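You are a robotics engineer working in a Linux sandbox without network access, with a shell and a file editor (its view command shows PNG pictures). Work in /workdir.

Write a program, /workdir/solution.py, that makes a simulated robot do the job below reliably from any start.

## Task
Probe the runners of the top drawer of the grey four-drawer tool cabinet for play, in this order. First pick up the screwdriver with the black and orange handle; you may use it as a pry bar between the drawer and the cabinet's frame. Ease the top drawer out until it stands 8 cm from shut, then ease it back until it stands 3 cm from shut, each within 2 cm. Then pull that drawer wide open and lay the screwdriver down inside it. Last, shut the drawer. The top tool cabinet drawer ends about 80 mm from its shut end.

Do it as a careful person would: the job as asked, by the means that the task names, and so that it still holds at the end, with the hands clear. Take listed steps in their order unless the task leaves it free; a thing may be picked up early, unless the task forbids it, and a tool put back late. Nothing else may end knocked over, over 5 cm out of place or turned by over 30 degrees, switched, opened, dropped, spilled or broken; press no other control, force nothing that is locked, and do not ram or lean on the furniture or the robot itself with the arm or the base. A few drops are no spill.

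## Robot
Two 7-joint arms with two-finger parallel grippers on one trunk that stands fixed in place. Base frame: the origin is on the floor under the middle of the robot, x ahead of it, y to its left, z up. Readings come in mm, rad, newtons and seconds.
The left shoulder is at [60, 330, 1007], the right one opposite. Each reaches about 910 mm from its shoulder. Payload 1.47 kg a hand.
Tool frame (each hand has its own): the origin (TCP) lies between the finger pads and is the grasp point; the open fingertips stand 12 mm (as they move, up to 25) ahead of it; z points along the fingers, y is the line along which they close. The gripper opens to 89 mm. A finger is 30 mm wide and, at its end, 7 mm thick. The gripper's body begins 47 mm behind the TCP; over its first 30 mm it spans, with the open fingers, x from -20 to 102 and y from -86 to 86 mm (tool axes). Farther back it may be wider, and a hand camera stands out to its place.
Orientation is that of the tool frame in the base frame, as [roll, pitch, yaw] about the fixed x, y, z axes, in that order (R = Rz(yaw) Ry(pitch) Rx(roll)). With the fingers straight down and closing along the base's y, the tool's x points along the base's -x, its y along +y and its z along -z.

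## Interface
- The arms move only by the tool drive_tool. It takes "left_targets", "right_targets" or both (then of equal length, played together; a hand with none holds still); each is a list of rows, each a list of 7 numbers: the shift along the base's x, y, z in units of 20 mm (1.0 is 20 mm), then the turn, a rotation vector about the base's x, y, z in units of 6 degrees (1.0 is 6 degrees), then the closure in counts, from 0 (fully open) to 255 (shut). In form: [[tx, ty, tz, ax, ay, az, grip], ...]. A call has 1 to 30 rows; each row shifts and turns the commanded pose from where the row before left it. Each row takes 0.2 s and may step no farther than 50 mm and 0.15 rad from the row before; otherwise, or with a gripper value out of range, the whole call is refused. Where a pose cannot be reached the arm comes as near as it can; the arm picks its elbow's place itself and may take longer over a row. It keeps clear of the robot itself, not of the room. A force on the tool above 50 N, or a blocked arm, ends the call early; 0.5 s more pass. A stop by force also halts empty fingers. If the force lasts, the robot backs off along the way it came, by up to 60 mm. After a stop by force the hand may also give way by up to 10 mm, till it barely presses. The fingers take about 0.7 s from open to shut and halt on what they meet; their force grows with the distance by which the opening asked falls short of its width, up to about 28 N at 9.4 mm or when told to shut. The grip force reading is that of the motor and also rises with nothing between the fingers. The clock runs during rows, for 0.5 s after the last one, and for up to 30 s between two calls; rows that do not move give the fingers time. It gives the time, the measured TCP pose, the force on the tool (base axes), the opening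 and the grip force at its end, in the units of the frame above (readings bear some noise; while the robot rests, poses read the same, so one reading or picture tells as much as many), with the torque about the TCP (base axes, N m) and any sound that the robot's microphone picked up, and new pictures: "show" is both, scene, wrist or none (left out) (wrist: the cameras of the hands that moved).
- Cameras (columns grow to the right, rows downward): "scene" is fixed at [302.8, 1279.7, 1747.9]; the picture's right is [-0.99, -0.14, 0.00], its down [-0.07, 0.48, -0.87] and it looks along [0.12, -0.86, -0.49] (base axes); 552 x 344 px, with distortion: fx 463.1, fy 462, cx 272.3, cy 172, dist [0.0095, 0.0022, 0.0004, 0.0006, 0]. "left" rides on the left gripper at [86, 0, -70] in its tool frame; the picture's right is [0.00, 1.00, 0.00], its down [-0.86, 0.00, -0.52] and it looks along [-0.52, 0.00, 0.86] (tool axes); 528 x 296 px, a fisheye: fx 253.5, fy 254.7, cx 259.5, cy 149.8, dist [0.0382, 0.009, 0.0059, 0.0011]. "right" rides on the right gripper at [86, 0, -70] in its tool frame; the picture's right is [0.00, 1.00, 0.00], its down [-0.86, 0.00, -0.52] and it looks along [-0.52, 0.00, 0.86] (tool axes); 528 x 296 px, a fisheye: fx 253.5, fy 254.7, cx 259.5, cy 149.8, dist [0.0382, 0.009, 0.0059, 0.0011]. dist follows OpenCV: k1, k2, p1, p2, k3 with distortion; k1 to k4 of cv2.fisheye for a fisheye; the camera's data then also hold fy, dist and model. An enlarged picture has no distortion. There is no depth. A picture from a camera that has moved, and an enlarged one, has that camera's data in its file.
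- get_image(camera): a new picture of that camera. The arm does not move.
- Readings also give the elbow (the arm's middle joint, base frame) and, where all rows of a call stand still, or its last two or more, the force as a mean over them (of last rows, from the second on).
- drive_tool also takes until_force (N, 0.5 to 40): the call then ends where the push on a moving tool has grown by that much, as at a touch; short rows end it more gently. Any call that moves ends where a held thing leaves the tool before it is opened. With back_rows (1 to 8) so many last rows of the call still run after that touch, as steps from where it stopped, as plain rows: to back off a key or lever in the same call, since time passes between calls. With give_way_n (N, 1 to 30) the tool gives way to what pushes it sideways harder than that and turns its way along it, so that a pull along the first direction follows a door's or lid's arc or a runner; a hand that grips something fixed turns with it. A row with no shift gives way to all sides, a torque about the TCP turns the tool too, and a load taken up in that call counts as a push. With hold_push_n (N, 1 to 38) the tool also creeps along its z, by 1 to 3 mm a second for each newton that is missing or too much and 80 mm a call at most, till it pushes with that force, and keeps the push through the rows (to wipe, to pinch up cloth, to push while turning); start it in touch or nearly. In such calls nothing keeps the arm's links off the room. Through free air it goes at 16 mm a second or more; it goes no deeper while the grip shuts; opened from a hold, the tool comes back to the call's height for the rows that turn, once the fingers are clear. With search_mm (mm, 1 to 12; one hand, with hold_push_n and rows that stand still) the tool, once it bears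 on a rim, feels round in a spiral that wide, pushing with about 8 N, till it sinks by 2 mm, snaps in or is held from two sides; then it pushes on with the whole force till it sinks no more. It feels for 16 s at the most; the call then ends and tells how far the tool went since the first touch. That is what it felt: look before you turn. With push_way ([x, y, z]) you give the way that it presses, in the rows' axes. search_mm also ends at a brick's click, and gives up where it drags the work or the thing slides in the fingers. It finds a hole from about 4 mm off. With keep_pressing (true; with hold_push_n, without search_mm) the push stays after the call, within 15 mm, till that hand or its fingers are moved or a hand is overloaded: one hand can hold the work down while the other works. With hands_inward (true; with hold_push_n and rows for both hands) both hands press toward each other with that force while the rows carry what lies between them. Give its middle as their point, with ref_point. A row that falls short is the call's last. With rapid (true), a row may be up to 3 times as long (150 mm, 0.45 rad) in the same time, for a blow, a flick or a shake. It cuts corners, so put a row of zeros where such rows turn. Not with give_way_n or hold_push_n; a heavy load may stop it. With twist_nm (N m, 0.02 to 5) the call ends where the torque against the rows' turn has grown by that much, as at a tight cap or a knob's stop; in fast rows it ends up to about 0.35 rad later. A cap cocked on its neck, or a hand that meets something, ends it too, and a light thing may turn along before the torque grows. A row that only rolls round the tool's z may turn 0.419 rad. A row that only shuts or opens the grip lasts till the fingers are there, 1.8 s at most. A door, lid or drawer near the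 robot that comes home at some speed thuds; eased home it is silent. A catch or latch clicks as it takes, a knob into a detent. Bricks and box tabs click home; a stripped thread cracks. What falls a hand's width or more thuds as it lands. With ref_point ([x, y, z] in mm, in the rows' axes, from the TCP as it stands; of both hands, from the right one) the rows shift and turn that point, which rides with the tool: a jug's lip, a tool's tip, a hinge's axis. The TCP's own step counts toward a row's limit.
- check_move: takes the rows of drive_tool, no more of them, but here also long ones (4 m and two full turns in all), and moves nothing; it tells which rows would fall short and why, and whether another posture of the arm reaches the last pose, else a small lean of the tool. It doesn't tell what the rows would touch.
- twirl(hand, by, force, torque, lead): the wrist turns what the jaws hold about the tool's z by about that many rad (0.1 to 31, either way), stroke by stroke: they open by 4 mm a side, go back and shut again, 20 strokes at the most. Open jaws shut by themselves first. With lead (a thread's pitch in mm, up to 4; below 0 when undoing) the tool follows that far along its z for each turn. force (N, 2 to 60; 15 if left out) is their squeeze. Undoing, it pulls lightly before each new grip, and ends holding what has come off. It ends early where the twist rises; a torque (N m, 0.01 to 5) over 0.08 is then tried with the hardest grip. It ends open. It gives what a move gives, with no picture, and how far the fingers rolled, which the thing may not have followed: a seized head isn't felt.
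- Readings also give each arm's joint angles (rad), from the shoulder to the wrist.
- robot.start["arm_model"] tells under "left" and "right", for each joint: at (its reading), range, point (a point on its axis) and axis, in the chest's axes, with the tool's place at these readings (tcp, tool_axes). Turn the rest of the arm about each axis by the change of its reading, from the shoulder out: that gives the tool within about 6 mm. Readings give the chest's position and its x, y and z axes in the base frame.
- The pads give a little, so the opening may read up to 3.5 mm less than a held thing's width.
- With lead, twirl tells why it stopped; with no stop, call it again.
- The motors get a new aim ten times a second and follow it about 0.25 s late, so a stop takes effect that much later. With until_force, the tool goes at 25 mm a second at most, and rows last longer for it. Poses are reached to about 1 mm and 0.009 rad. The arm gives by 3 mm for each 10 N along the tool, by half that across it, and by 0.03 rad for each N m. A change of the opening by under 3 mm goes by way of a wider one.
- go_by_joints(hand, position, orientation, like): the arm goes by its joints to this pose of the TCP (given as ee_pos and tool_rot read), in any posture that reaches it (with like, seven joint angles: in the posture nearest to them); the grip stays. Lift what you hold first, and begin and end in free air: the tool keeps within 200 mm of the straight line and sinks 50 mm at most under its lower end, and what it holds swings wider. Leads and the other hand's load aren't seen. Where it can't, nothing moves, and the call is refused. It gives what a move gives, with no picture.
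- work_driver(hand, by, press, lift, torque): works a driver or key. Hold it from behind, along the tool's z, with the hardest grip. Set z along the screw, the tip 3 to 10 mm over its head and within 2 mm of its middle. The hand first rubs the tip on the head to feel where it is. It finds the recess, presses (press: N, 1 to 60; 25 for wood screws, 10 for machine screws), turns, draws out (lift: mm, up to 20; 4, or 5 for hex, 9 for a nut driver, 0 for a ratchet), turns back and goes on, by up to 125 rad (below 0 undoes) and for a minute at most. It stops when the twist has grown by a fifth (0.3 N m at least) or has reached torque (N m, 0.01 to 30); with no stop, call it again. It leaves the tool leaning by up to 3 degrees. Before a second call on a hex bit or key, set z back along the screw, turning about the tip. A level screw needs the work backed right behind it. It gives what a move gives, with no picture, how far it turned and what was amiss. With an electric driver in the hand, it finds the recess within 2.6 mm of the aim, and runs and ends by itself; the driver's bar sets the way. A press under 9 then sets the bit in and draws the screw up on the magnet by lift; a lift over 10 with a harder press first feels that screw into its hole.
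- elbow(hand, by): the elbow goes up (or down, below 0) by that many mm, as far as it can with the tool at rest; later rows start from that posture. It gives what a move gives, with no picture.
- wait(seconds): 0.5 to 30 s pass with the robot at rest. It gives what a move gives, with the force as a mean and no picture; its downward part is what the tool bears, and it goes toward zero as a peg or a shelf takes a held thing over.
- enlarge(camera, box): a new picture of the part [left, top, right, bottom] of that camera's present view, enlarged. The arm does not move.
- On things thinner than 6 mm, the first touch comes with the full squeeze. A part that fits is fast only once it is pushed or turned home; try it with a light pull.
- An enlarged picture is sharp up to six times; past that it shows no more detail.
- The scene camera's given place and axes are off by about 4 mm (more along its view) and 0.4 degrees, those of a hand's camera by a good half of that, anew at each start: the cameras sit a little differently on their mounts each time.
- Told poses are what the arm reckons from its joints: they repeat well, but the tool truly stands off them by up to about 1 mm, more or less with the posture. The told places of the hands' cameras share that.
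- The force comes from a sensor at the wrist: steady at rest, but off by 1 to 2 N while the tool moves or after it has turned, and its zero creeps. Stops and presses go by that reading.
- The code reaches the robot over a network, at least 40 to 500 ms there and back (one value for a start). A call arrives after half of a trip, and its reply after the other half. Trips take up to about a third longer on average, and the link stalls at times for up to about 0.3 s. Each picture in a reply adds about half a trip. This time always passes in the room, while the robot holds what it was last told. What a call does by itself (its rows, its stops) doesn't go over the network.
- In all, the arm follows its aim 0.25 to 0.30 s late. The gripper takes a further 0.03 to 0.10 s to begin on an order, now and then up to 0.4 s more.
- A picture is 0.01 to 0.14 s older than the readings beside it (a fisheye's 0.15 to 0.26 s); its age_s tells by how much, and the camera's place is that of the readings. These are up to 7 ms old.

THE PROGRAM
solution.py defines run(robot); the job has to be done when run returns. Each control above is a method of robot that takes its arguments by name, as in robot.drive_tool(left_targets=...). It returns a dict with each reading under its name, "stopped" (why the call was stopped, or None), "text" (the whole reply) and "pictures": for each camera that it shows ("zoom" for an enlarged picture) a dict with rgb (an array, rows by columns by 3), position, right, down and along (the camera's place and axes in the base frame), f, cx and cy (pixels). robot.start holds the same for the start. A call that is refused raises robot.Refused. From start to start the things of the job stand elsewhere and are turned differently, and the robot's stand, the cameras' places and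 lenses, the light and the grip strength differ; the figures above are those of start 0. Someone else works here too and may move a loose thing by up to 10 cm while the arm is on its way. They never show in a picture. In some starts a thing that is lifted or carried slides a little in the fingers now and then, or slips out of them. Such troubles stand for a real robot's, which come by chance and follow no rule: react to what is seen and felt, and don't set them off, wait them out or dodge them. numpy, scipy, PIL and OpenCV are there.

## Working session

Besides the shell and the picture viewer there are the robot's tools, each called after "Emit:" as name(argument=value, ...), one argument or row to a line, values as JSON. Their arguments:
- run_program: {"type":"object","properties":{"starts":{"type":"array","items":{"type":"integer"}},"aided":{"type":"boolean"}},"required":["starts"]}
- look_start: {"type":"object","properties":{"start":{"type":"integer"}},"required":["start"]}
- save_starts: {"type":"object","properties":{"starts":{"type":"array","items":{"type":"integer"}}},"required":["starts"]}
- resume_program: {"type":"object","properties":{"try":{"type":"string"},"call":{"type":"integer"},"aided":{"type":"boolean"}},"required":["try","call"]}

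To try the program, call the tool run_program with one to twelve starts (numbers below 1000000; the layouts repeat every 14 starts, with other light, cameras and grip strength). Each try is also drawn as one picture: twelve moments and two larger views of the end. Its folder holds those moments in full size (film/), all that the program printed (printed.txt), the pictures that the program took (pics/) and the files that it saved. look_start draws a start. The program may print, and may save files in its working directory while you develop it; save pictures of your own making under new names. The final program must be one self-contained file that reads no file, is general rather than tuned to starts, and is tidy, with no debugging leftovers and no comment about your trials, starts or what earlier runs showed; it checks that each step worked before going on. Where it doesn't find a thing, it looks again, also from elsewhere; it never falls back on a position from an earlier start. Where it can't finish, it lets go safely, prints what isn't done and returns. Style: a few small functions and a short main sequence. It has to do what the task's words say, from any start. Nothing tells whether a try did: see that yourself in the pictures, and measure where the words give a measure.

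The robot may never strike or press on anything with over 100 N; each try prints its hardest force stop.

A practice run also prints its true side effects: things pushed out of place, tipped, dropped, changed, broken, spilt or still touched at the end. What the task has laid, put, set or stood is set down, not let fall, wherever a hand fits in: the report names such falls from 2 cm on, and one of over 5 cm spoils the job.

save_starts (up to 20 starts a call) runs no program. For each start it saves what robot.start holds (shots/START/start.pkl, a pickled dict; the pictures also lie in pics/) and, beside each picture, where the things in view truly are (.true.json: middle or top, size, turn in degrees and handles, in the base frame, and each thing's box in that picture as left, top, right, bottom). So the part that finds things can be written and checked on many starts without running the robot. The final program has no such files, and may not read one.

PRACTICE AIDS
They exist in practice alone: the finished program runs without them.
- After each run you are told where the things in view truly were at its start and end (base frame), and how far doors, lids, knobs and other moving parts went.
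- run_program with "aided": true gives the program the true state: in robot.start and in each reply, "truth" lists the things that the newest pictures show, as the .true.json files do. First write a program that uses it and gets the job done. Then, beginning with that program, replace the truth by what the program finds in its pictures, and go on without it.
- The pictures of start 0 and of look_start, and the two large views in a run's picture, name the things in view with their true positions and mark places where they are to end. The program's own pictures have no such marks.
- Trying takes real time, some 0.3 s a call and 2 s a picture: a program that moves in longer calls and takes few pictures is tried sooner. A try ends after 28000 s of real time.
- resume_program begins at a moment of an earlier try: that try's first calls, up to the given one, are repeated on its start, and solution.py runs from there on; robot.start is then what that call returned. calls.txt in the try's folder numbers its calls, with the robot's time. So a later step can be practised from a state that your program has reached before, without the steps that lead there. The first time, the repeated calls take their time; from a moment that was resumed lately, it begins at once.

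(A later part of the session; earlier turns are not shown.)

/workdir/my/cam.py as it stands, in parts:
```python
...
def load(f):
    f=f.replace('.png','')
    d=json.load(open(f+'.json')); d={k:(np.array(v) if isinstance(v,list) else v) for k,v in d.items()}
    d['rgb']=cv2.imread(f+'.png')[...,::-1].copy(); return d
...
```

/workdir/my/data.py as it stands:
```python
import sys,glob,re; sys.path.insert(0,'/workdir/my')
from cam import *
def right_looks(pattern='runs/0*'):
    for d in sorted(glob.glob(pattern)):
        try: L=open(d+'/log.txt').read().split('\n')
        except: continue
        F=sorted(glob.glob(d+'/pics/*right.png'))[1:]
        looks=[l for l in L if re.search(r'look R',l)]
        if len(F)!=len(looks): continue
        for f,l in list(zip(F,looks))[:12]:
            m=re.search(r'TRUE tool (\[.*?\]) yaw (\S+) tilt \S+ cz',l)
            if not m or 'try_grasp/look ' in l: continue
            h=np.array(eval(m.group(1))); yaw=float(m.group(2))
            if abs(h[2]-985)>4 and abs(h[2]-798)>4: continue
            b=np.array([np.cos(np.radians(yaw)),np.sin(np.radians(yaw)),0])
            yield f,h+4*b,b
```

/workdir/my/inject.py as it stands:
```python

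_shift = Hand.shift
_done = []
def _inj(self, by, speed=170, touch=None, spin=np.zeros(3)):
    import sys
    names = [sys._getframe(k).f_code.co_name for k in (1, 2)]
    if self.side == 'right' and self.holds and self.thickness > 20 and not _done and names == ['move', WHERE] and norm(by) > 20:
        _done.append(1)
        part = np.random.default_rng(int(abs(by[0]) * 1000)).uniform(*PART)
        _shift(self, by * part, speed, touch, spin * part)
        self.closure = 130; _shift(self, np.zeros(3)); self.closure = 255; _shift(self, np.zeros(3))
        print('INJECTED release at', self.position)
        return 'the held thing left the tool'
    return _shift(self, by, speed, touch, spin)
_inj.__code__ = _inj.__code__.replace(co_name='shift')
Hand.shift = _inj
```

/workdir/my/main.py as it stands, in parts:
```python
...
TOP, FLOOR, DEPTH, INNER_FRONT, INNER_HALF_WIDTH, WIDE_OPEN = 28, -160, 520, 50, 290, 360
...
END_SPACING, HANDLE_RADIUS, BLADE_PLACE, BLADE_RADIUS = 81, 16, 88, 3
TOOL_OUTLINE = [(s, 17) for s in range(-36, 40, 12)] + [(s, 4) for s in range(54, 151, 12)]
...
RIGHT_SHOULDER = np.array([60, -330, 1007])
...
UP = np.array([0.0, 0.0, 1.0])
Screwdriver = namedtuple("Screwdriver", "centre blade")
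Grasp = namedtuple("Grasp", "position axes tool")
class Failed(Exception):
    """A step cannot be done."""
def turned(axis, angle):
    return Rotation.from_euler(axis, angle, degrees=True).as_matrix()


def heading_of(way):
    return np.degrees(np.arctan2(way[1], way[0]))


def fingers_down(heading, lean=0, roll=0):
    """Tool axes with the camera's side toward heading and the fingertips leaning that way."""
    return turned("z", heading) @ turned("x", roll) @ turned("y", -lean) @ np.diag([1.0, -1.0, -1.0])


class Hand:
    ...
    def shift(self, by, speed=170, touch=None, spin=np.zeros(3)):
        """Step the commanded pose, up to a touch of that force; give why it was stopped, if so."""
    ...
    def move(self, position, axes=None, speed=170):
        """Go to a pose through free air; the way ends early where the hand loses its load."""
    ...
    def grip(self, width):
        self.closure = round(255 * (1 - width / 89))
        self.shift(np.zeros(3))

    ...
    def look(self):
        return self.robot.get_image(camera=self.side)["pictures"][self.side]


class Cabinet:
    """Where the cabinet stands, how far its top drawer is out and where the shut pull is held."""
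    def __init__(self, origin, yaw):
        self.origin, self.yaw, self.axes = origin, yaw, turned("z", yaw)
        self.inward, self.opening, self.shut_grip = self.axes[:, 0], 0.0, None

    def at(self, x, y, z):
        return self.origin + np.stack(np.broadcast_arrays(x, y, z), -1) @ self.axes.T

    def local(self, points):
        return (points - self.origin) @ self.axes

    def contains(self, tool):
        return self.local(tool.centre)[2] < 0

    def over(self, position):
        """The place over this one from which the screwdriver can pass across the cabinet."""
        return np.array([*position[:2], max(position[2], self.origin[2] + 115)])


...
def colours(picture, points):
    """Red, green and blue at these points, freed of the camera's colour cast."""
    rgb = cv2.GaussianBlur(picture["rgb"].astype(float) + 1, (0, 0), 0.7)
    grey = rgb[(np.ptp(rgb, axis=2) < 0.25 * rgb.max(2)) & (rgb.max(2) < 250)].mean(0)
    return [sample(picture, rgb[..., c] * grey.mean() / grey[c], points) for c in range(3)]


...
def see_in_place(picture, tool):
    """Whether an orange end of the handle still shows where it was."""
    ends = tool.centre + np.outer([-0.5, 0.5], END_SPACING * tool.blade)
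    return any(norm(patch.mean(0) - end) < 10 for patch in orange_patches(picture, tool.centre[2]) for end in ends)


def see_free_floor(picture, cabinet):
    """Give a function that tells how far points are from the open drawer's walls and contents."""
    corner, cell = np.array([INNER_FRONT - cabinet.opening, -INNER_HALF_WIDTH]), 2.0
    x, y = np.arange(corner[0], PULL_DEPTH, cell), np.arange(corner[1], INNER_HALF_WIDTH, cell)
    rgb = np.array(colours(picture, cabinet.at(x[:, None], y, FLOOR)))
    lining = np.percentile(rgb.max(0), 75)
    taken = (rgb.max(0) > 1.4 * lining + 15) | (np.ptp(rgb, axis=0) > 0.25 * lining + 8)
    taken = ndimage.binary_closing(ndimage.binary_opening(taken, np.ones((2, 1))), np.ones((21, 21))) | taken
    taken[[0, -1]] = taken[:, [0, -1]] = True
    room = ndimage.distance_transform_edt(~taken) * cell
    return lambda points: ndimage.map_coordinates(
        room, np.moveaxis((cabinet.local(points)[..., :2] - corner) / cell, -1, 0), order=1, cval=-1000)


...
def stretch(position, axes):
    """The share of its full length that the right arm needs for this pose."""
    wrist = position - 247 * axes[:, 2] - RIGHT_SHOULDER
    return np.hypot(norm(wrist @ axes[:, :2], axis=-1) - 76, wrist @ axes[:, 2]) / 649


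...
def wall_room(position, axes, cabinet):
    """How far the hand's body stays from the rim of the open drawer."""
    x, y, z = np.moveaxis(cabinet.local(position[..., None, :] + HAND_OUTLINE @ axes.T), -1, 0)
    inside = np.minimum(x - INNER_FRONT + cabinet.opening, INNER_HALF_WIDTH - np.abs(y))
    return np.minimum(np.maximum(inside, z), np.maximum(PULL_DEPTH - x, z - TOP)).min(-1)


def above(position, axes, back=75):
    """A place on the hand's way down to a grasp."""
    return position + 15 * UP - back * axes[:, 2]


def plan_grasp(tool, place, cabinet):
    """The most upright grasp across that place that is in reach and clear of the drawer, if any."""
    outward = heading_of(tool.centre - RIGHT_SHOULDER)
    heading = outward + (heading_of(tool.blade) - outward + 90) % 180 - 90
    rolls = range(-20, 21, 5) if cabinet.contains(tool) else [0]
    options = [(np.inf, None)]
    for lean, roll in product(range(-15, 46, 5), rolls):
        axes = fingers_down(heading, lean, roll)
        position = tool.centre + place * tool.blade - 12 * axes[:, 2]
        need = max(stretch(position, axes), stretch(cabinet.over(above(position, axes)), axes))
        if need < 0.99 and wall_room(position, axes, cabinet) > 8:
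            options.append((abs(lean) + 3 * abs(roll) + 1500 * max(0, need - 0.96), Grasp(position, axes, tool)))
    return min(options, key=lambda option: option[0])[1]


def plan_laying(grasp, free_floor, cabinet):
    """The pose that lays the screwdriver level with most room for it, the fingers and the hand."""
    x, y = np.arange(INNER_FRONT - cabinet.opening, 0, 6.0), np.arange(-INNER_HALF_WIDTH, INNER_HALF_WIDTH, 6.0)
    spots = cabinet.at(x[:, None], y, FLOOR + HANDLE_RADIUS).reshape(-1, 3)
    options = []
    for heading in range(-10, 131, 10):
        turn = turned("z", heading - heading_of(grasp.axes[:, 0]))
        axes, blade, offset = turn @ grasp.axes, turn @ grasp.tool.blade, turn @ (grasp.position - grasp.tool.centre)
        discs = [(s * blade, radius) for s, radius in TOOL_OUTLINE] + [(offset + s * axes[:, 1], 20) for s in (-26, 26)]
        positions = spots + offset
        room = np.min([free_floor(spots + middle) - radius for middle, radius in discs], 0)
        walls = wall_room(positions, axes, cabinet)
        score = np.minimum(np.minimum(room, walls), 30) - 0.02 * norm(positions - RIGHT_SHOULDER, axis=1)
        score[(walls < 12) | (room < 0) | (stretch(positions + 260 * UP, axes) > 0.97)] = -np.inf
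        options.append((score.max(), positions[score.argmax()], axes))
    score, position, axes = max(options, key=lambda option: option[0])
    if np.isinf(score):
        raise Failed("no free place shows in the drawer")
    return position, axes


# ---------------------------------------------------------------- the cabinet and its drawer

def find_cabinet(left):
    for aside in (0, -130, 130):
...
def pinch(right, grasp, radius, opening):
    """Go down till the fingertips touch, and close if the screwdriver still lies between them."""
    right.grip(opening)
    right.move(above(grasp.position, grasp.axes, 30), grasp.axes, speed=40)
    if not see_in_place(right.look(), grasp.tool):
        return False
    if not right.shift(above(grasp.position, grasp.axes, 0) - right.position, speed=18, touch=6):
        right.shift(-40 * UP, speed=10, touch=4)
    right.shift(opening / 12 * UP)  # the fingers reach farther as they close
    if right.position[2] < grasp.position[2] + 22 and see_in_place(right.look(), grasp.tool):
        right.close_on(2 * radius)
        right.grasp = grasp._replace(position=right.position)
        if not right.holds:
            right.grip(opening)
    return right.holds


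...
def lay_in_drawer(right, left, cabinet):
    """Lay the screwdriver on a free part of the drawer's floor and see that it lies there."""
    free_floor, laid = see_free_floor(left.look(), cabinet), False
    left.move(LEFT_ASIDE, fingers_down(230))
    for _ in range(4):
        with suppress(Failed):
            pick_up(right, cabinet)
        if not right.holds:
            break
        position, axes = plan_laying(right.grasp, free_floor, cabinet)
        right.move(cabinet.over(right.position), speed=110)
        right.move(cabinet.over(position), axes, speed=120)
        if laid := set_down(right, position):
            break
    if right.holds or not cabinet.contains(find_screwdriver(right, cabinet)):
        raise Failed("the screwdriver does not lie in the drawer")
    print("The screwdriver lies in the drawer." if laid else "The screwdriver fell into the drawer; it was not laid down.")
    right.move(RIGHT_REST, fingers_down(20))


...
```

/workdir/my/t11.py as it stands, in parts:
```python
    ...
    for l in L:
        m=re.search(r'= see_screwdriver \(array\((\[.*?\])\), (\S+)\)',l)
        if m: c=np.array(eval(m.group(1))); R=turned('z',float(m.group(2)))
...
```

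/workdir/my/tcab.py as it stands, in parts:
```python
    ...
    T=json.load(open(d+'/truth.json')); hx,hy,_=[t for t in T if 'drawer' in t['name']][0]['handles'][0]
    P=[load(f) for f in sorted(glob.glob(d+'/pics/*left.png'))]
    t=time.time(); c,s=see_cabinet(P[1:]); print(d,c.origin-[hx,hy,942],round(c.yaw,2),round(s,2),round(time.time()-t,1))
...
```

View /workdir/my/m.png

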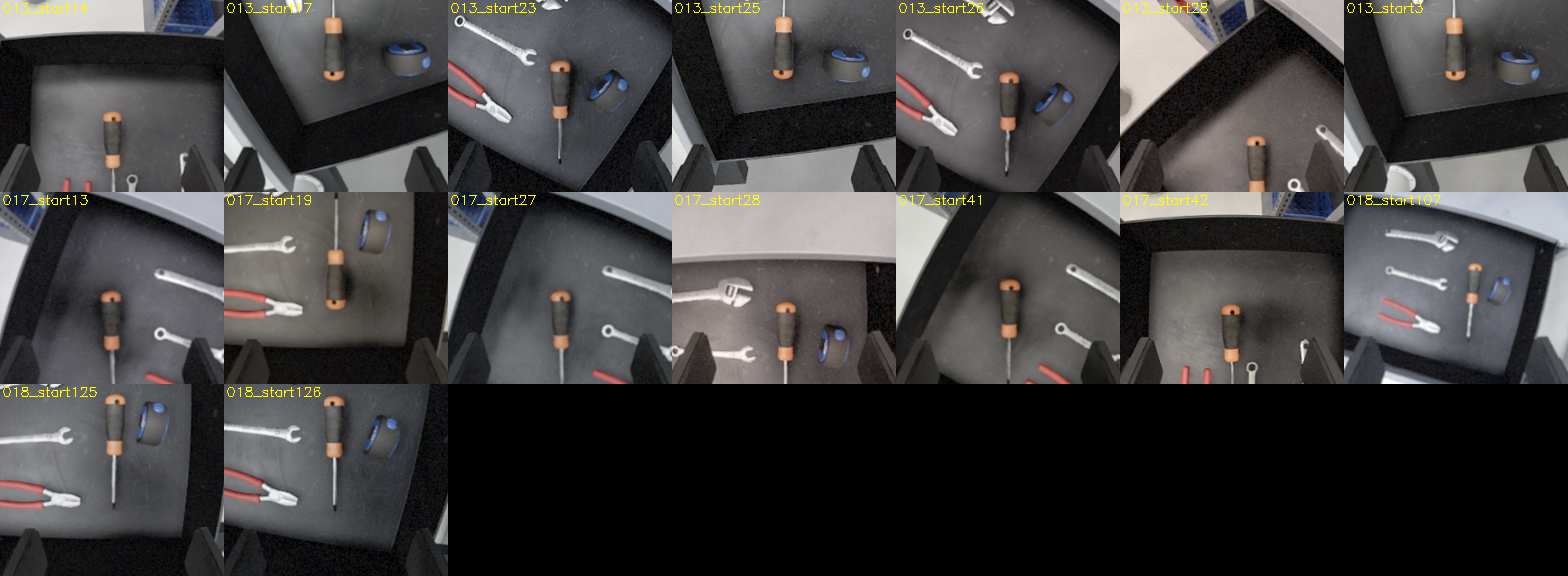

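```bash
cd /workdir && python3 - <<'E'
s=open('my/main.py').read()
def rep(a,b):
    global s
    assert s.count(a)==1,(s.count(a),a); s=s.replace(a,b)
rep('''        self.inward, self.opening, self.shut_grip = self.axes[:, 0], 0.0, None
''','''        self.inward, self.opening, self.shut_grip, self.free_floor = self.axes[:, 0], 0.0, None, None
''')
rep('''def above(position, axes, back=75):''','''def finger_room(position, axes, cabinet):
    """How far the fingers stay from what lies in the open drawer."""
    return np.min([cabinet.free_floor(position[..., None, :] + side * axes[:, 1]) for side in (-32, 32)], (0, -1)) - 20


def above(position, axes, back=75):''')
a=s.index('def plan_grasp('); b=s.index('# ---------------------------------------------------------------- the cabinet and')
s=s[:a]+'''def plan_grasp(tool, place, cabinet):
    """The most upright grasp across that place that is in reach and has room, if any."""
    outward, inside = heading_of(tool.centre - RIGHT_SHOULDER), cabinet.contains(tool)
    heading = outward + (heading_of(tool.blade) - outward + 90) % 180 - 90
    options = [(np.inf, None)]
    for lean, roll in product(range(-15, 46, 5), range(-20, 21, 5) if inside else [0]):
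        axes = fingers_down(heading, lean, roll)
        position = tool.centre + place * tool.blade - 12 * axes[:, 2]
        need = max(stretch(position, axes), stretch(cabinet.over(above(position, axes)), axes))
        cramped = inside and (wall_room(position, axes, cabinet) < 8 or finger_room(position, axes, cabinet) < -12)
        if need < 0.99 and not cramped:
            options.append((abs(lean) + 3 * abs(roll) + 1500 * max(0, need - 0.96), Grasp(position, axes, tool)))
    return min(options, key=lambda option: option[0])[1]


def plan_laying(grasp, cabinet):
    """The pose that lays the screwdriver level with most room for it, the fingers and the hand."""
    x, y = np.arange(INNER_FRONT - cabinet.opening, 0, 6.0), np.arange(-INNER_HALF_WIDTH, INNER_HALF_WIDTH, 6.0)
    spots = cabinet.at(x[:, None], y, FLOOR + HANDLE_RADIUS).reshape(-1, 3)
    options = []
    for heading in range(-10, 131, 10):
        turn = turned("z", heading - heading_of(grasp.axes[:, 0]))
        axes, blade = turn @ grasp.axes, turn @ grasp.tool.blade
        positions = spots + turn @ (grasp.position - grasp.tool.centre)
        room = np.min([wall_room(positions, axes, cabinet), finger_room(positions, axes, cabinet),
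                       *(cabinet.free_floor(spots + place * blade) - radius for place, radius in TOOL_OUTLINE)], 0)
        score = np.minimum(room, CAP) - 0.02 * norm(positions - RIGHT_SHOULDER, axis=1)
        score[(room < 8) | (stretch(positions + 260 * UP, axes) > 0.97)] = -np.inf
        options.append((score.max(), positions[score.argmax()], axes))
    score, position, axes = max(options, key=lambda option: option[0])
    if np.isinf(score):
        raise Failed("no free place shows in the drawer")
    return position, axes


CAP = 50


'''+s[b:]
rep("free_floor, laid = see_free_floor","cabinet.free_floor, laid = see_free_floor")
rep("plan_laying(right.grasp, free_floor, cabinet)","plan_laying(right.grasp, cabinet)")
open('my/main.py','w').write(s)
E
cat > my/t12.py <<'E'
from data import *; from main import *
np.set_printoptions(precision=0,suppress=True)
T=[]
for d in sorted(glob.glob(sys.argv[1])):
    L=open(d+'/log.txt').read()
    if 'plan_laying' not in L: continue
    lk=[l for l in L.split('\n') if 'look L' in l]; F=sorted(glob.glob(d+'/pics/*left.png'))[1:]
    p=load([f for f,l in zip(F,lk) if 'lay_in' in l][0])
    m=re.search(r'see_cabinet \(array\((\[.*?\])\), (\S+),',L); cab=Cabinet(np.array(eval(m.group(1))),float(m.group(2)))
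    cab.opening=float(re.findall(r'stands (\d+) mm',open(d+'/printed.txt').read())[2])
    cab.free_floor=see_free_floor(p,cab)
    m=re.findall(r'= see_screwdriver \(array\((\[.*?\])\), (\S+)\)',L[:L.index('plan_laying')])[-1]
    g=plan_grasp(Screwdriver(np.array(eval(m[0])),turned('z',float(m[1]))[:,0]),0,cab)
    if not g: continue
    pos,ax=plan_laying(g,cab); turn=ax@g.axes.T; c=pos-turn@(g.position-g.tool.centre); b=turn@g.tool.blade
    x=np.arange(60,-330,-2.);y=np.arange(300,-300,-2.); P=cab.at(x[:,None],y,FLOOR)
    im=(255*(np.dstack(colours(p,P)[::-1]).clip(0,255)/255)**.6).astype(np.uint8); mk=cab.free_floor(P)<1; im[mk^ndimage.binary_erosion(mk)]=(0,255,0)
    px=lambda q:(int((300-cab.local(q)[1])/2),int((60-cab.local(q)[0])/2))
    cv2.line(im,px(c-36*b),px(c+36*b),(0,128,255),16); cv2.line(im,px(c),px(c+150*b),(0,128,255),2); cv2.line(im,px(pos-50*ax[:,1]),px(pos+50*ax[:,1]),(255,0,255),2)
    e=Rotation.from_matrix(ax@np.diag([1,-1,-1])).as_euler('ZXY',degrees=True)
    cv2.putText(im,f"{d[5:]} l{-e[2]:.0f} w{wall_room(pos,ax,cab):.0f} f{finger_room(pos,ax,cab):.0f}",(2,12),0,.45,(0,255,255)); T.append(im)
T=T[:30];T+=[T[0]*0]*(-len(T)%5)
cv2.imwrite('my/m.png',np.vstack([np.hstack(T[i:i+5]) for i in range(0,len(T),5)]))
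E
python3 my/t12.py 'runs/01[1379]_*'
```

```text
Traceback (most recent call last):
  File "/workdir/my/t12.py", line 10, in <module>
    cab.opening=float(re.findall(r'stands (\d+) mm',open(d+'/printed.txt').read())[2])
                      ~~~~~~~~~~~~~~~~~~~~~~~~~~~~~~~~~~~~~~~~~~~~~~~~~~~~~~~~~~~~^^^
IndexError: list index out of range
```

View /workdir/my/m.png

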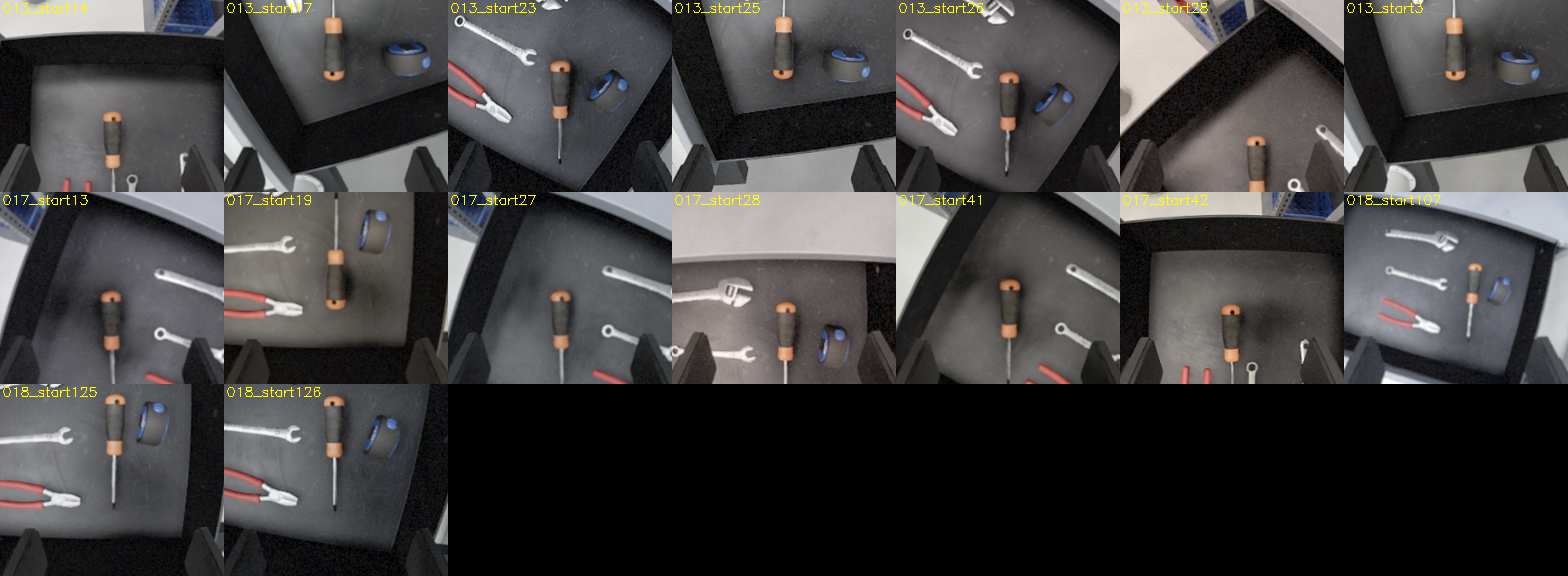

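```bash
cd /workdir && sed -i "s/    cab.opening=float.*/    cab.opening=352. if cab.origin[0]<500 else 359./" my/t12.py && python3 my/t12.py 'runs/01[1379]_*' && cp my/m.png my/m2.png
```

```text
Traceback (most recent call last):
  File "/workdir/my/t12.py", line 12, in <module>
    m=re.findall(r'= see_screwdriver \(array\((\[.*?\])\), (\S+)\)',L[:L.index('plan_laying')])[-1]
      ~~~~~~~~~~~~~~~~~~~~~~~~~~~~~~~~~~~~~~~~~~~~~~~~~~~~~~~~~~~~~~~~~~~~~~~~~~~~~~~~~~~~~~~~~^^^^
IndexError: list index out of range
```

View /workdir/my/m2.png

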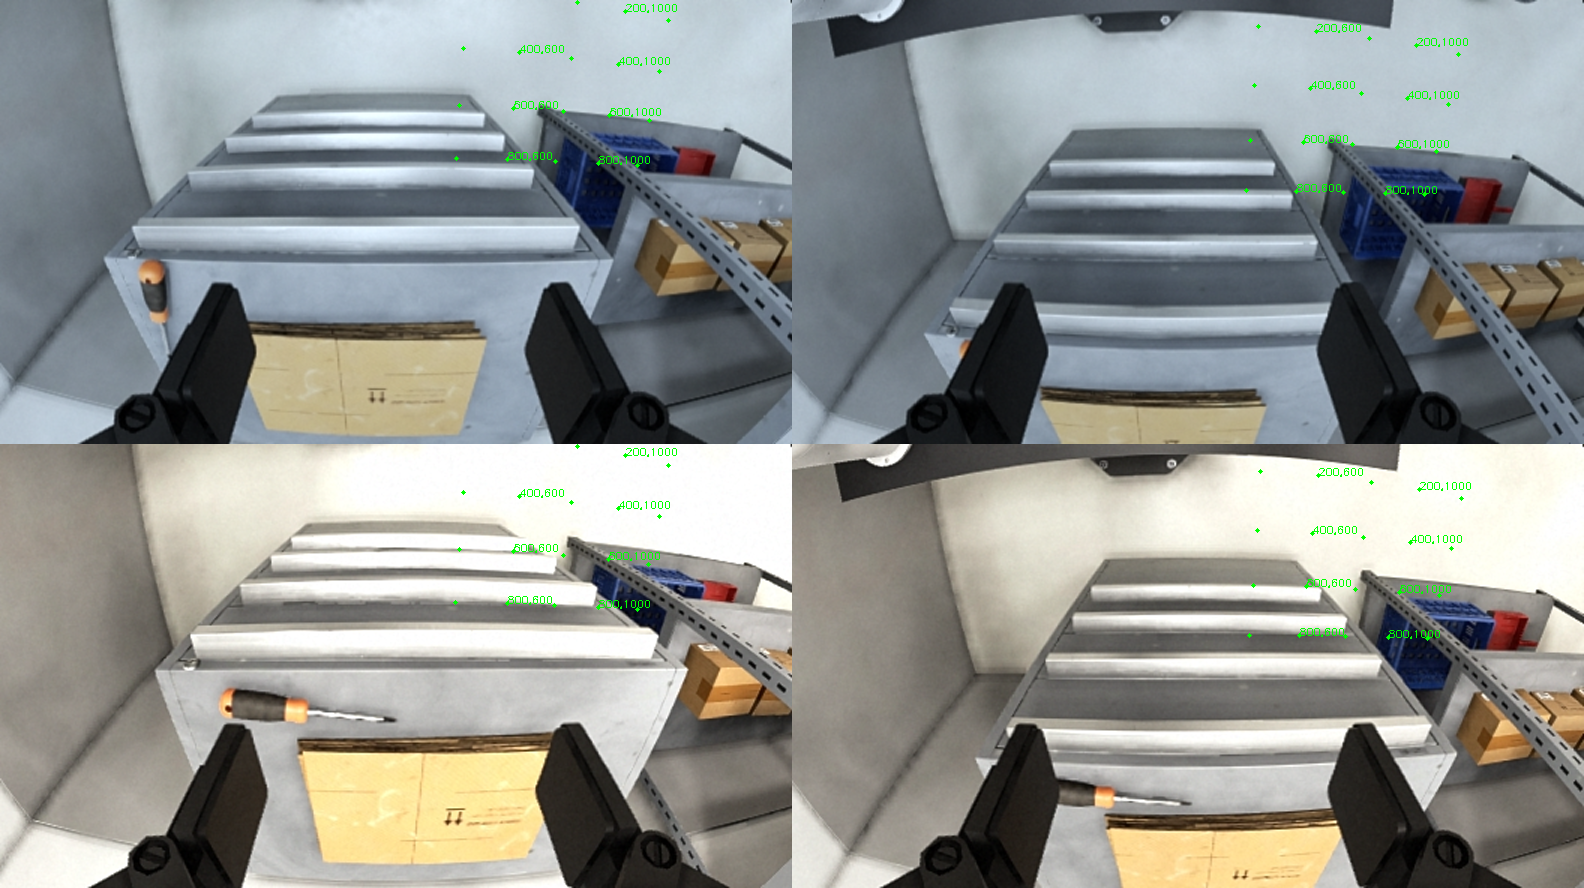

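```bash
cd /workdir && rm my/m2.png; python3 my/t12.py 'runs/01[379]_*' && cp my/m.png my/m2.png; echo $?
```

```text
0
```

View /workdir/my/m2.png

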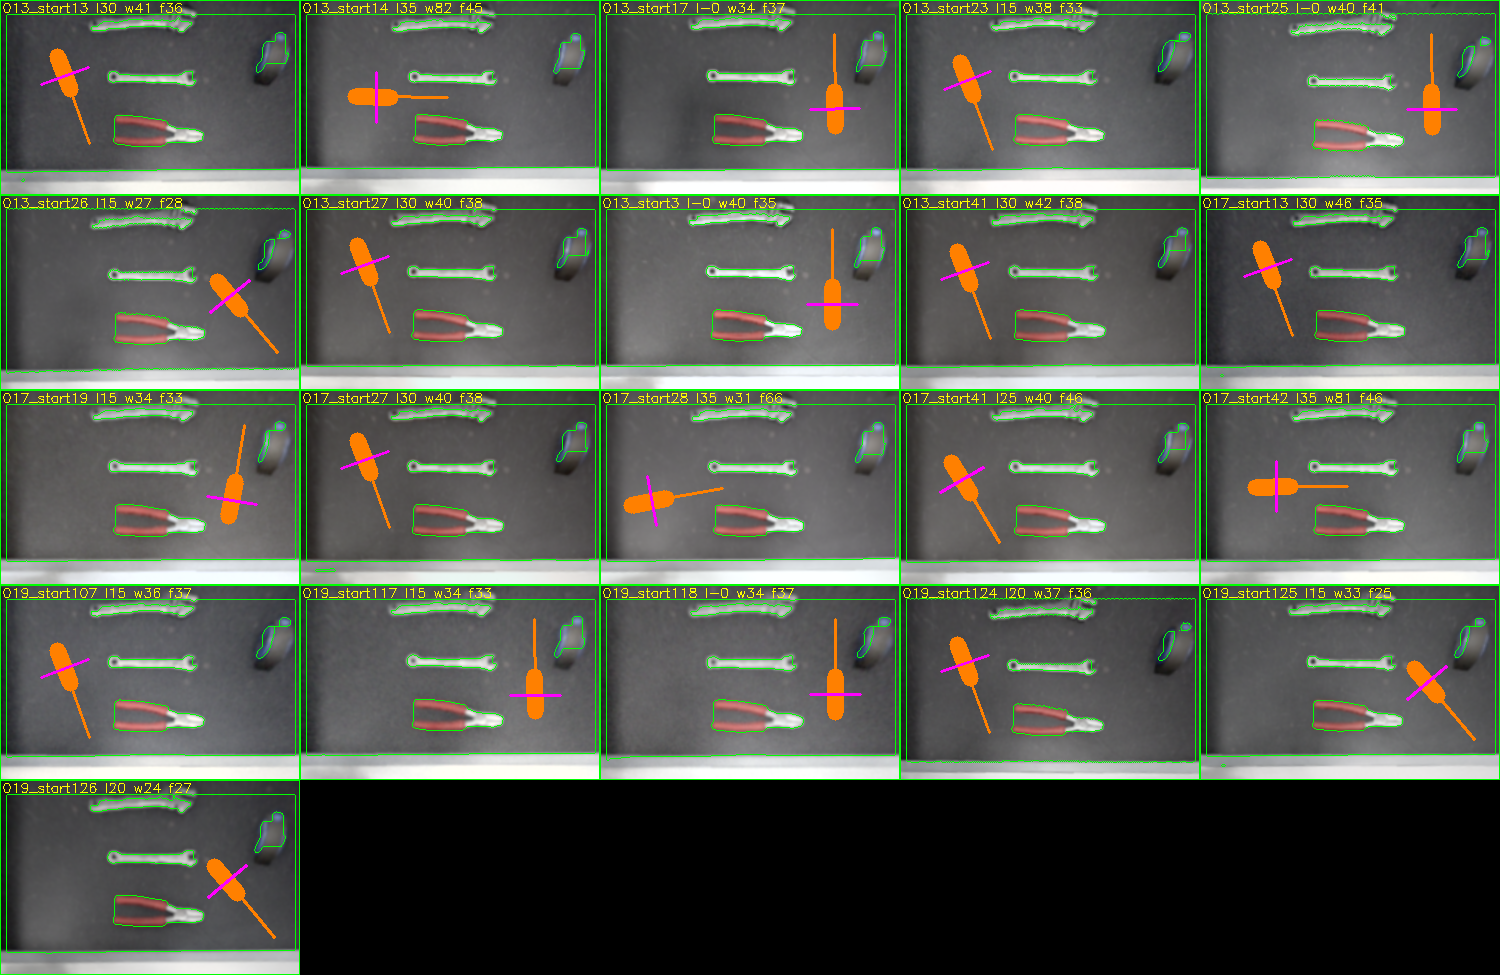

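```bash
cd /workdir && python3 - <<'E'
s=open('my/main.py').read()
def rep(a,b):
    global s
    assert s.count(a)==1,(s.count(a),a); s=s.replace(a,b)
rep('''    lining = np.percentile(rgb.max(0), 75)
    taken = (rgb.max(0) > 1.4 * lining + 15) | (np.ptp(rgb, axis=0) > 0.25 * lining + 8)
''','''    lining, shade = np.percentile(rgb.max(0), 75), ndimage.gaussian_filter(rgb.mean(0), 1.5)
    bright, coloured = rgb.max(0) > 1.4 * lining + 15, np.ptp(rgb, axis=0) > 0.25 * lining + 8
    taken = bright | coloured | (shade < 0.7 * ndimage.median_filter(shade, 31))
''')
rep("CAP = 50\n\n\n","")
rep("CAP","50")
open('my/main.py','w').write(s)
E
rm my/m2.png; time python3 my/t12.py 'runs/01[379]_*' && cp my/m.png my/m2.png
```

```text
real	0m26.787s
user	0m25.041s
sys	0m1.527s
```

View /workdir/my/m2.png

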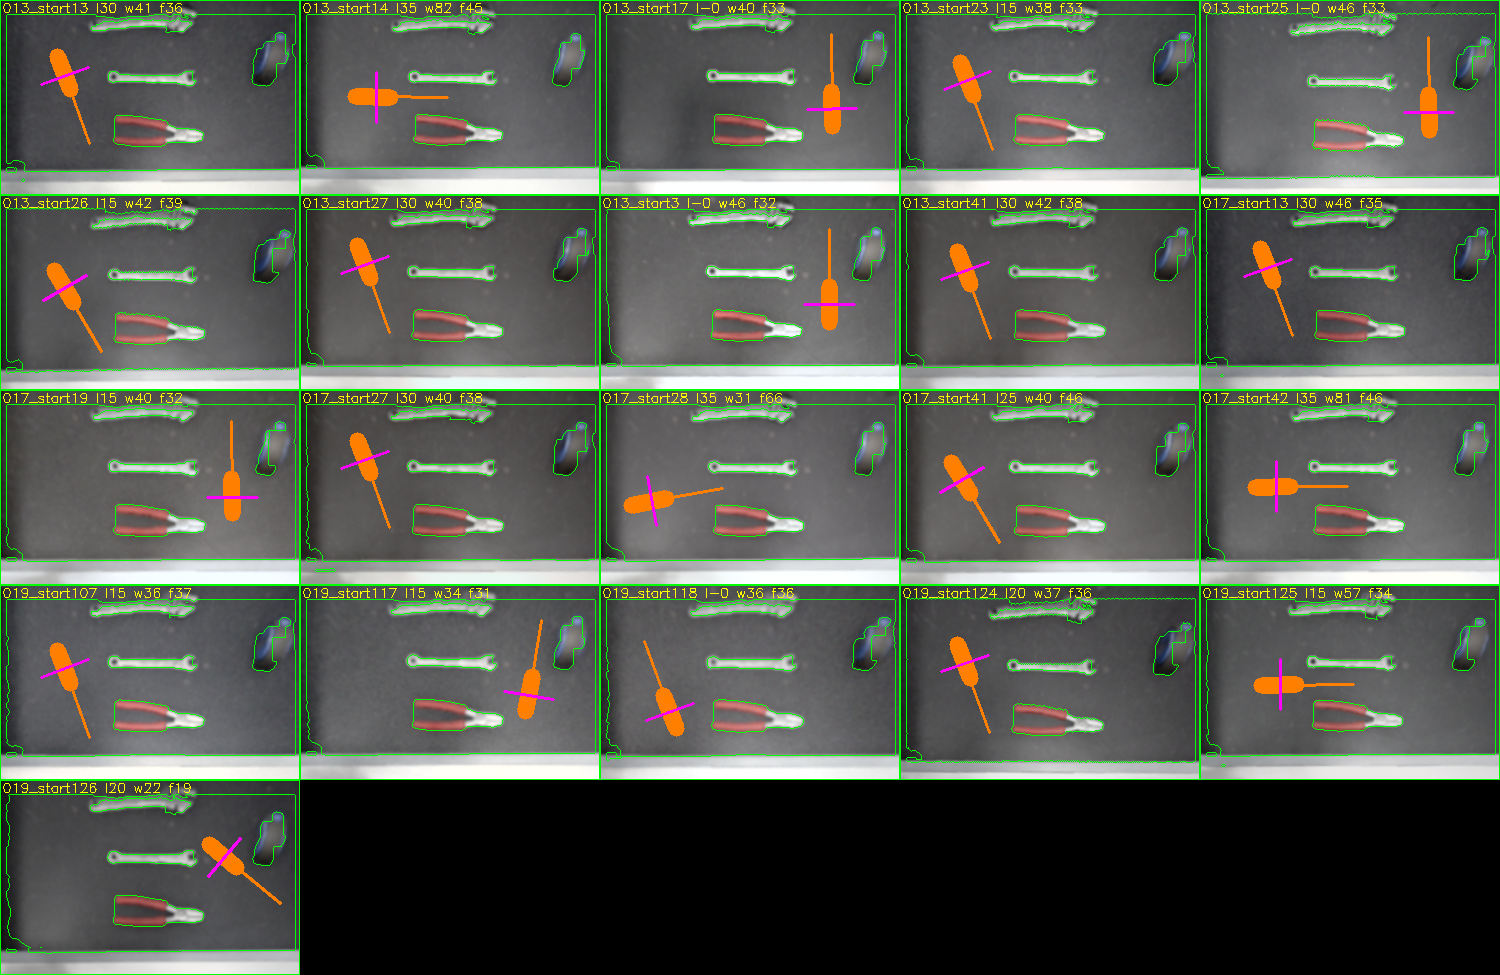

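```bash
cd /workdir && python3 - <<'E'
s=open('my/main.py').read()
def rep(a,b):
    global s
    assert s.count(a)==1,(s.count(a),a); s=s.replace(a,b)
rep("np.min([cabinet.free_floor(position[..., None, :] + side * axes[:, 1]) for side in (-32, 32)], (0, -1)) - 20",
    "cabinet.free_floor(position[..., None, :] + np.outer((-32, 32), axes[:, 1])).min(-1) - 20")
rep('''    right.grip(opening)
    right.move(above(grasp.position, grasp.axes, 30), grasp.axes, speed=40)
    if not see_in_place(right.look(), grasp.tool):
        return False
    if not right.shift(above(grasp.position, grasp.axes, 0) - right.position, speed=18, touch=6):
''','''    hover, halfway, close = (above(grasp.position, grasp.axes, back) for back in (75, 30, 0))
    right.grip(opening)
    right.move(hover, grasp.axes)
    if right.shift(halfway - right.position, speed=25, touch=6) or not see_in_place(right.look(), grasp.tool):
        return False
    if not right.shift(close - right.position, speed=18, touch=6):
''')
open('my/main.py','w').write(s)
E
(cat my/main.py; echo "WHERE, PART = 'pick_up', (0.6, 1.0)"; cat my/inject.py my/debug.py) > solution.py
```

```text
(no output)
```

Emit:
run_program(
  starts=[129,130,131,132,133,134,136,137],
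  aided=true,
)

```text
start 129: the program ran to its end; ended at 263 s after 118 calls; force stops 0; side effects: none; picture: runs/020_start129/film.png
truly, at the start (base frame, mm): cross screwdriver middle [558.0, 54.0, 985.0], turned 81.0 degrees; top tool cabinet drawer middle [628.0, 200.0, 840.0], slid to 0.0 (shut 0.0, open 375.0)
truly, at the end (base frame, mm): top tool cabinet drawer middle [628.0, 200.0, 840.0], slid to -0.0 (shut 0.0, open 375.0)
truly, parts that move: top tool cabinet drawer slides from 0 (shut) to 375 (open) mm: 0 at the start, 0 to 350.4 on the way, -0 at the end; second tool cabinet drawer slides from 0 (shut) to 375 (open) mm: 0 at the start, 0 to 0 on the way, 0 at the end
INJECTED release at [ 581.7  -13.  1076.6]
The drawer stands 79 mm from shut (seen: 77 mm).
The drawer stands 32 mm from shut (seen: 29 mm).
The drawer stands 350 mm from shut (seen: 354 mm).
The screwdriver lies in the drawer.
The drawer stands 0 mm from shut (seen: 0 mm).

start 130: the program ran to its end; ended at 218 s after 107 calls; force stops 0; side effects: none; picture: runs/020_start130/film.png
truly, at the start (base frame, mm): cross screwdriver middle [628.0, -90.0, 985.0], turned 160.0 degrees; top tool cabinet drawer middle [678.0, 150.0, 840.0], slid to 0.0 (shut 0.0, open 375.0)
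truly, at the end (base frame, mm): top tool cabinet drawer middle [678.0, 150.0, 840.0], slid to -0.0 (shut 0.0, open 375.0)
truly, parts that move: top tool cabinet drawer slides from 0 (shut) to 375 (open) mm: 0 at the start, 0 to 359 on the way, -0 at the end; second tool cabinet drawer slides from 0 (shut) to 375 (open) mm: 0 at the start, 0 to 0 on the way, 0 at the end
INJECTED release at [ 656.7  -89.  1077.8]
The drawer stands 78 mm from shut (seen: 77 mm).
The drawer stands 31 mm from shut (seen: 30 mm).
The drawer stands 359 mm from shut (seen: 361 mm).
The screwdriver lies in the drawer.
The drawer stands 0 mm from shut (seen: 0 mm).

start 131: the program ran to its end; ended at 214 s after 104 calls; force stops 0; side effects: none; picture: runs/020_start131/film.png
truly, at the start (base frame, mm): cross screwdriver middle [753.0, -88.0, 985.0], turned -13.0 degrees; top tool cabinet drawer middle [628.0, 200.0, 840.0], slid to 0.0 (shut 0.0, open 375.0)
truly, at the end (base frame, mm): top tool cabinet drawer middle [628.0, 200.0, 840.0], slid to -0.0 (shut 0.0, open 375.0)
truly, parts that move: top tool cabinet drawer slides from 0 (shut) to 375 (open) mm: 0 at the start, 0 to 351.6 on the way, -0 at the end; second tool cabinet drawer slides from 0 (shut) to 375 (open) mm: 0 at the start, 0 to 0 on the way, 0 at the end
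INJECTED release at [ 660.7  -41.5 1076.6]
The drawer stands 79 mm from shut (seen: 78 mm).
The drawer stands 31 mm from shut (seen: 30 mm).
The drawer stands 351 mm from shut (seen: 355 mm).
The screwdriver lies in the drawer.
The drawer stands 0 mm from shut (seen: 0 mm).

start 132: the program ran to its end; ended at 219 s after 104 calls; force stops 0; side effects: none; picture: runs/020_start132/film.png
truly, at the start (base frame, mm): cross screwdriver middle [603.0, -171.0, 985.0], turned 71.0 degrees; top tool cabinet drawer middle [628.0, 100.0, 840.0], slid to 0.0 (shut 0.0, open 375.0); flat carton blank middle [730.0, 108.0, 997.0], turned -91.0 degrees; flat carton blank middle [733.0, 106.0, 991.0], turned -88.0 degrees; flat carton blank middle [730.0, 104.0, 985.0], turned -90.0 degrees
truly, at the end (base frame, mm): top tool cabinet drawer middle [628.0, 100.0, 840.0], slid to -0.0 (shut 0.0, open 375.0)
truly, parts that move: top tool cabinet drawer slides from 0 (shut) to 375 (open) mm: 0 at the start, 0 to 352.6 on the way, -0 at the end; second tool cabinet drawer slides from 0 (shut) to 375 (open) mm: 0 at the start, 0 to 0 on the way, 0 at the end
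INJECTED release at [ 606.9 -143.7 1076.3]
The drawer stands 79 mm from shut (seen: 76 mm).
The drawer stands 32 mm from shut (seen: 30 mm).
The drawer stands 352 mm from shut (seen: 352 mm).
The screwdriver lies in the drawer.
The drawer stands 0 mm from shut (seen: 0 mm).

start 133: the program ran to its end; ended at 233 s after 131 calls; force stops 0; side effects: cross screwdriver was let fall 3 cm into its place; picture: runs/020_start133/film.png
truly, at the start (base frame, mm): cross screwdriver middle [586.0, -75.0, 985.0], turned 77.0 degrees; top tool cabinet drawer middle [628.0, 200.0, 840.0], slid to 0.0 (shut 0.0, open 375.0)
truly, at the end (base frame, mm): cross screwdriver middle [385.0, 43.0, 799.0], turned 0.0 degrees; top tool cabinet drawer middle [276.0, 200.0, 840.0], slid to 351.9 (shut 0.0, open 375.0); top tool cabinet drawer inside top [379.0, 200.0, 783.0], turned -90.0 degrees; tape measure middle [399.0, -20.0, 817.0], turned -10.0 degrees; spanner middle [379.0, 200.0, 787.0], turned -90.0 degrees; pliers middle [261.0, 190.0, 791.0], turned -95.0 degrees; adjustable spanner middle [489.0, 220.0, 791.0], turned -86.0 degrees; flat carton blank middle [730.0, 200.0, 973.0], turned -89.0 degrees; flat carton blank middle [730.0, 204.0, 985.0], turned -90.0 degrees; flat carton blank middle [733.0, 202.0, 979.0], turned -92.0 degrees; flat carton blank middle [730.0, 208.0, 997.0], turned -91.0 degrees; flat carton blank middle [733.0, 206.0, 991.0], turned -88.0 degrees
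truly, parts that move: top tool cabinet drawer slides from 0 (shut) to 375 (open) mm: 0 at the start, 0 to 352 on the way, 351.9 at the end; second tool cabinet drawer slides from 0 (shut) to 375 (open) mm: 0 at the start, 0 to 0 on the way, 0 at the end
INJECTED release at [ 597.2  -53.9 1075.1]
The drawer stands 79 mm from shut (seen: 79 mm).
The drawer stands 32 mm from shut (seen: 33 mm).
The drawer stands 352 mm from shut (seen: 360 mm).
Stopped: the screwdriver does not lie in the drawer. Not done: lay the screwdriver in it; shut it.

start 134: the program ran to its end; ended at 230 s after 124 calls; force stops 0; side effects: none; picture: runs/020_start134/film.png
truly, at the start (base frame, mm): cross screwdriver middle [745.0, -170.0, 985.0], turned 6.0 degrees; top tool cabinet drawer middle [628.0, 150.0, 840.0], slid to 0.0 (shut 0.0, open 375.0)
truly, at the end (base frame, mm): top tool cabinet drawer middle [628.0, 150.0, 840.0], slid to -0.0 (shut 0.0, open 375.0)
truly, parts that move: top tool cabinet drawer slides from 0 (shut) to 375 (open) mm: 0 at the start, 0 to 351.9 on the way, -0 at the end; second tool cabinet drawer slides from 0 (shut) to 375 (open) mm: 0 at the start, 0 to 0 on the way, 0 at the end
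INJECTED release at [ 674.7  -84.9 1077.1]
The drawer stands 78 mm from shut (seen: 77 mm).
The drawer stands 32 mm from shut (seen: 30 mm).
The drawer stands 351 mm from shut (seen: 353 mm).
The screwdriver lies in the drawer.
The drawer stands 0 mm from shut (seen: 0 mm).

start 136: the program ran to its end; ended at 203 s after 105 calls; force stops 0; side effects: none; picture: runs/020_start136/film.png
truly, at the start (base frame, mm): cross screwdriver middle [793.0, -223.0, 985.0], turned 4.0 degrees; top tool cabinet drawer middle [628.0, 100.0, 840.0], slid to 0.0 (shut 0.0, open 375.0)
truly, at the end (base frame, mm): top tool cabinet drawer middle [628.0, 100.0, 840.0], slid to -0.0 (shut 0.0, open 375.0)
truly, parts that move: top tool cabinet drawer slides from 0 (shut) to 375 (open) mm: 0 at the start, 0 to 353.2 on the way, -0 at the end; second tool cabinet drawer slides from 0 (shut) to 375 (open) mm: 0 at the start, 0 to 0 on the way, 0 at the end
INJECTED release at [ 702.1 -153.  1077. ]
The drawer stands 79 mm from shut (seen: 78 mm).
The drawer stands 32 mm from shut (seen: 31 mm).
The drawer stands 352 mm from shut (seen: 354 mm).
The screwdriver lies in the drawer.
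The drawer stands 0 mm from shut (seen: 0 mm).

start 137: the program ran to its end; ended at 220 s after 104 calls; force stops 0; side effects: none; picture: runs/020_start137/film.png
truly, at the start (base frame, mm): cross screwdriver middle [654.0, -172.0, 985.0], turned -15.0 degrees; top tool cabinet drawer middle [678.0, 100.0, 840.0], slid to 0.0 (shut 0.0, open 375.0)
truly, at the end (base frame, mm): top tool cabinet drawer middle [678.0, 100.0, 840.0], slid to -0.0 (shut 0.0, open 375.0)
truly, parts that move: top tool cabinet drawer slides from 0 (shut) to 375 (open) mm: 0 at the start, 0 to 359.2 on the way, -0 at the end; second tool cabinet drawer slides from 0 (shut) to 375 (open) mm: 0 at the start, 0 to 0 on the way, 0 at the end
INJECTED release at [ 626.1 -144.  1075.8]
The drawer stands 79 mm from shut (seen: 79 mm).
The drawer stands 32 mm from shut (seen: 32 mm).
The drawer stands 358 mm from shut (seen: 359 mm).
The screwdriver lies in the drawer.
The drawer stands 0 mm from shut (seen: 0 mm).
```

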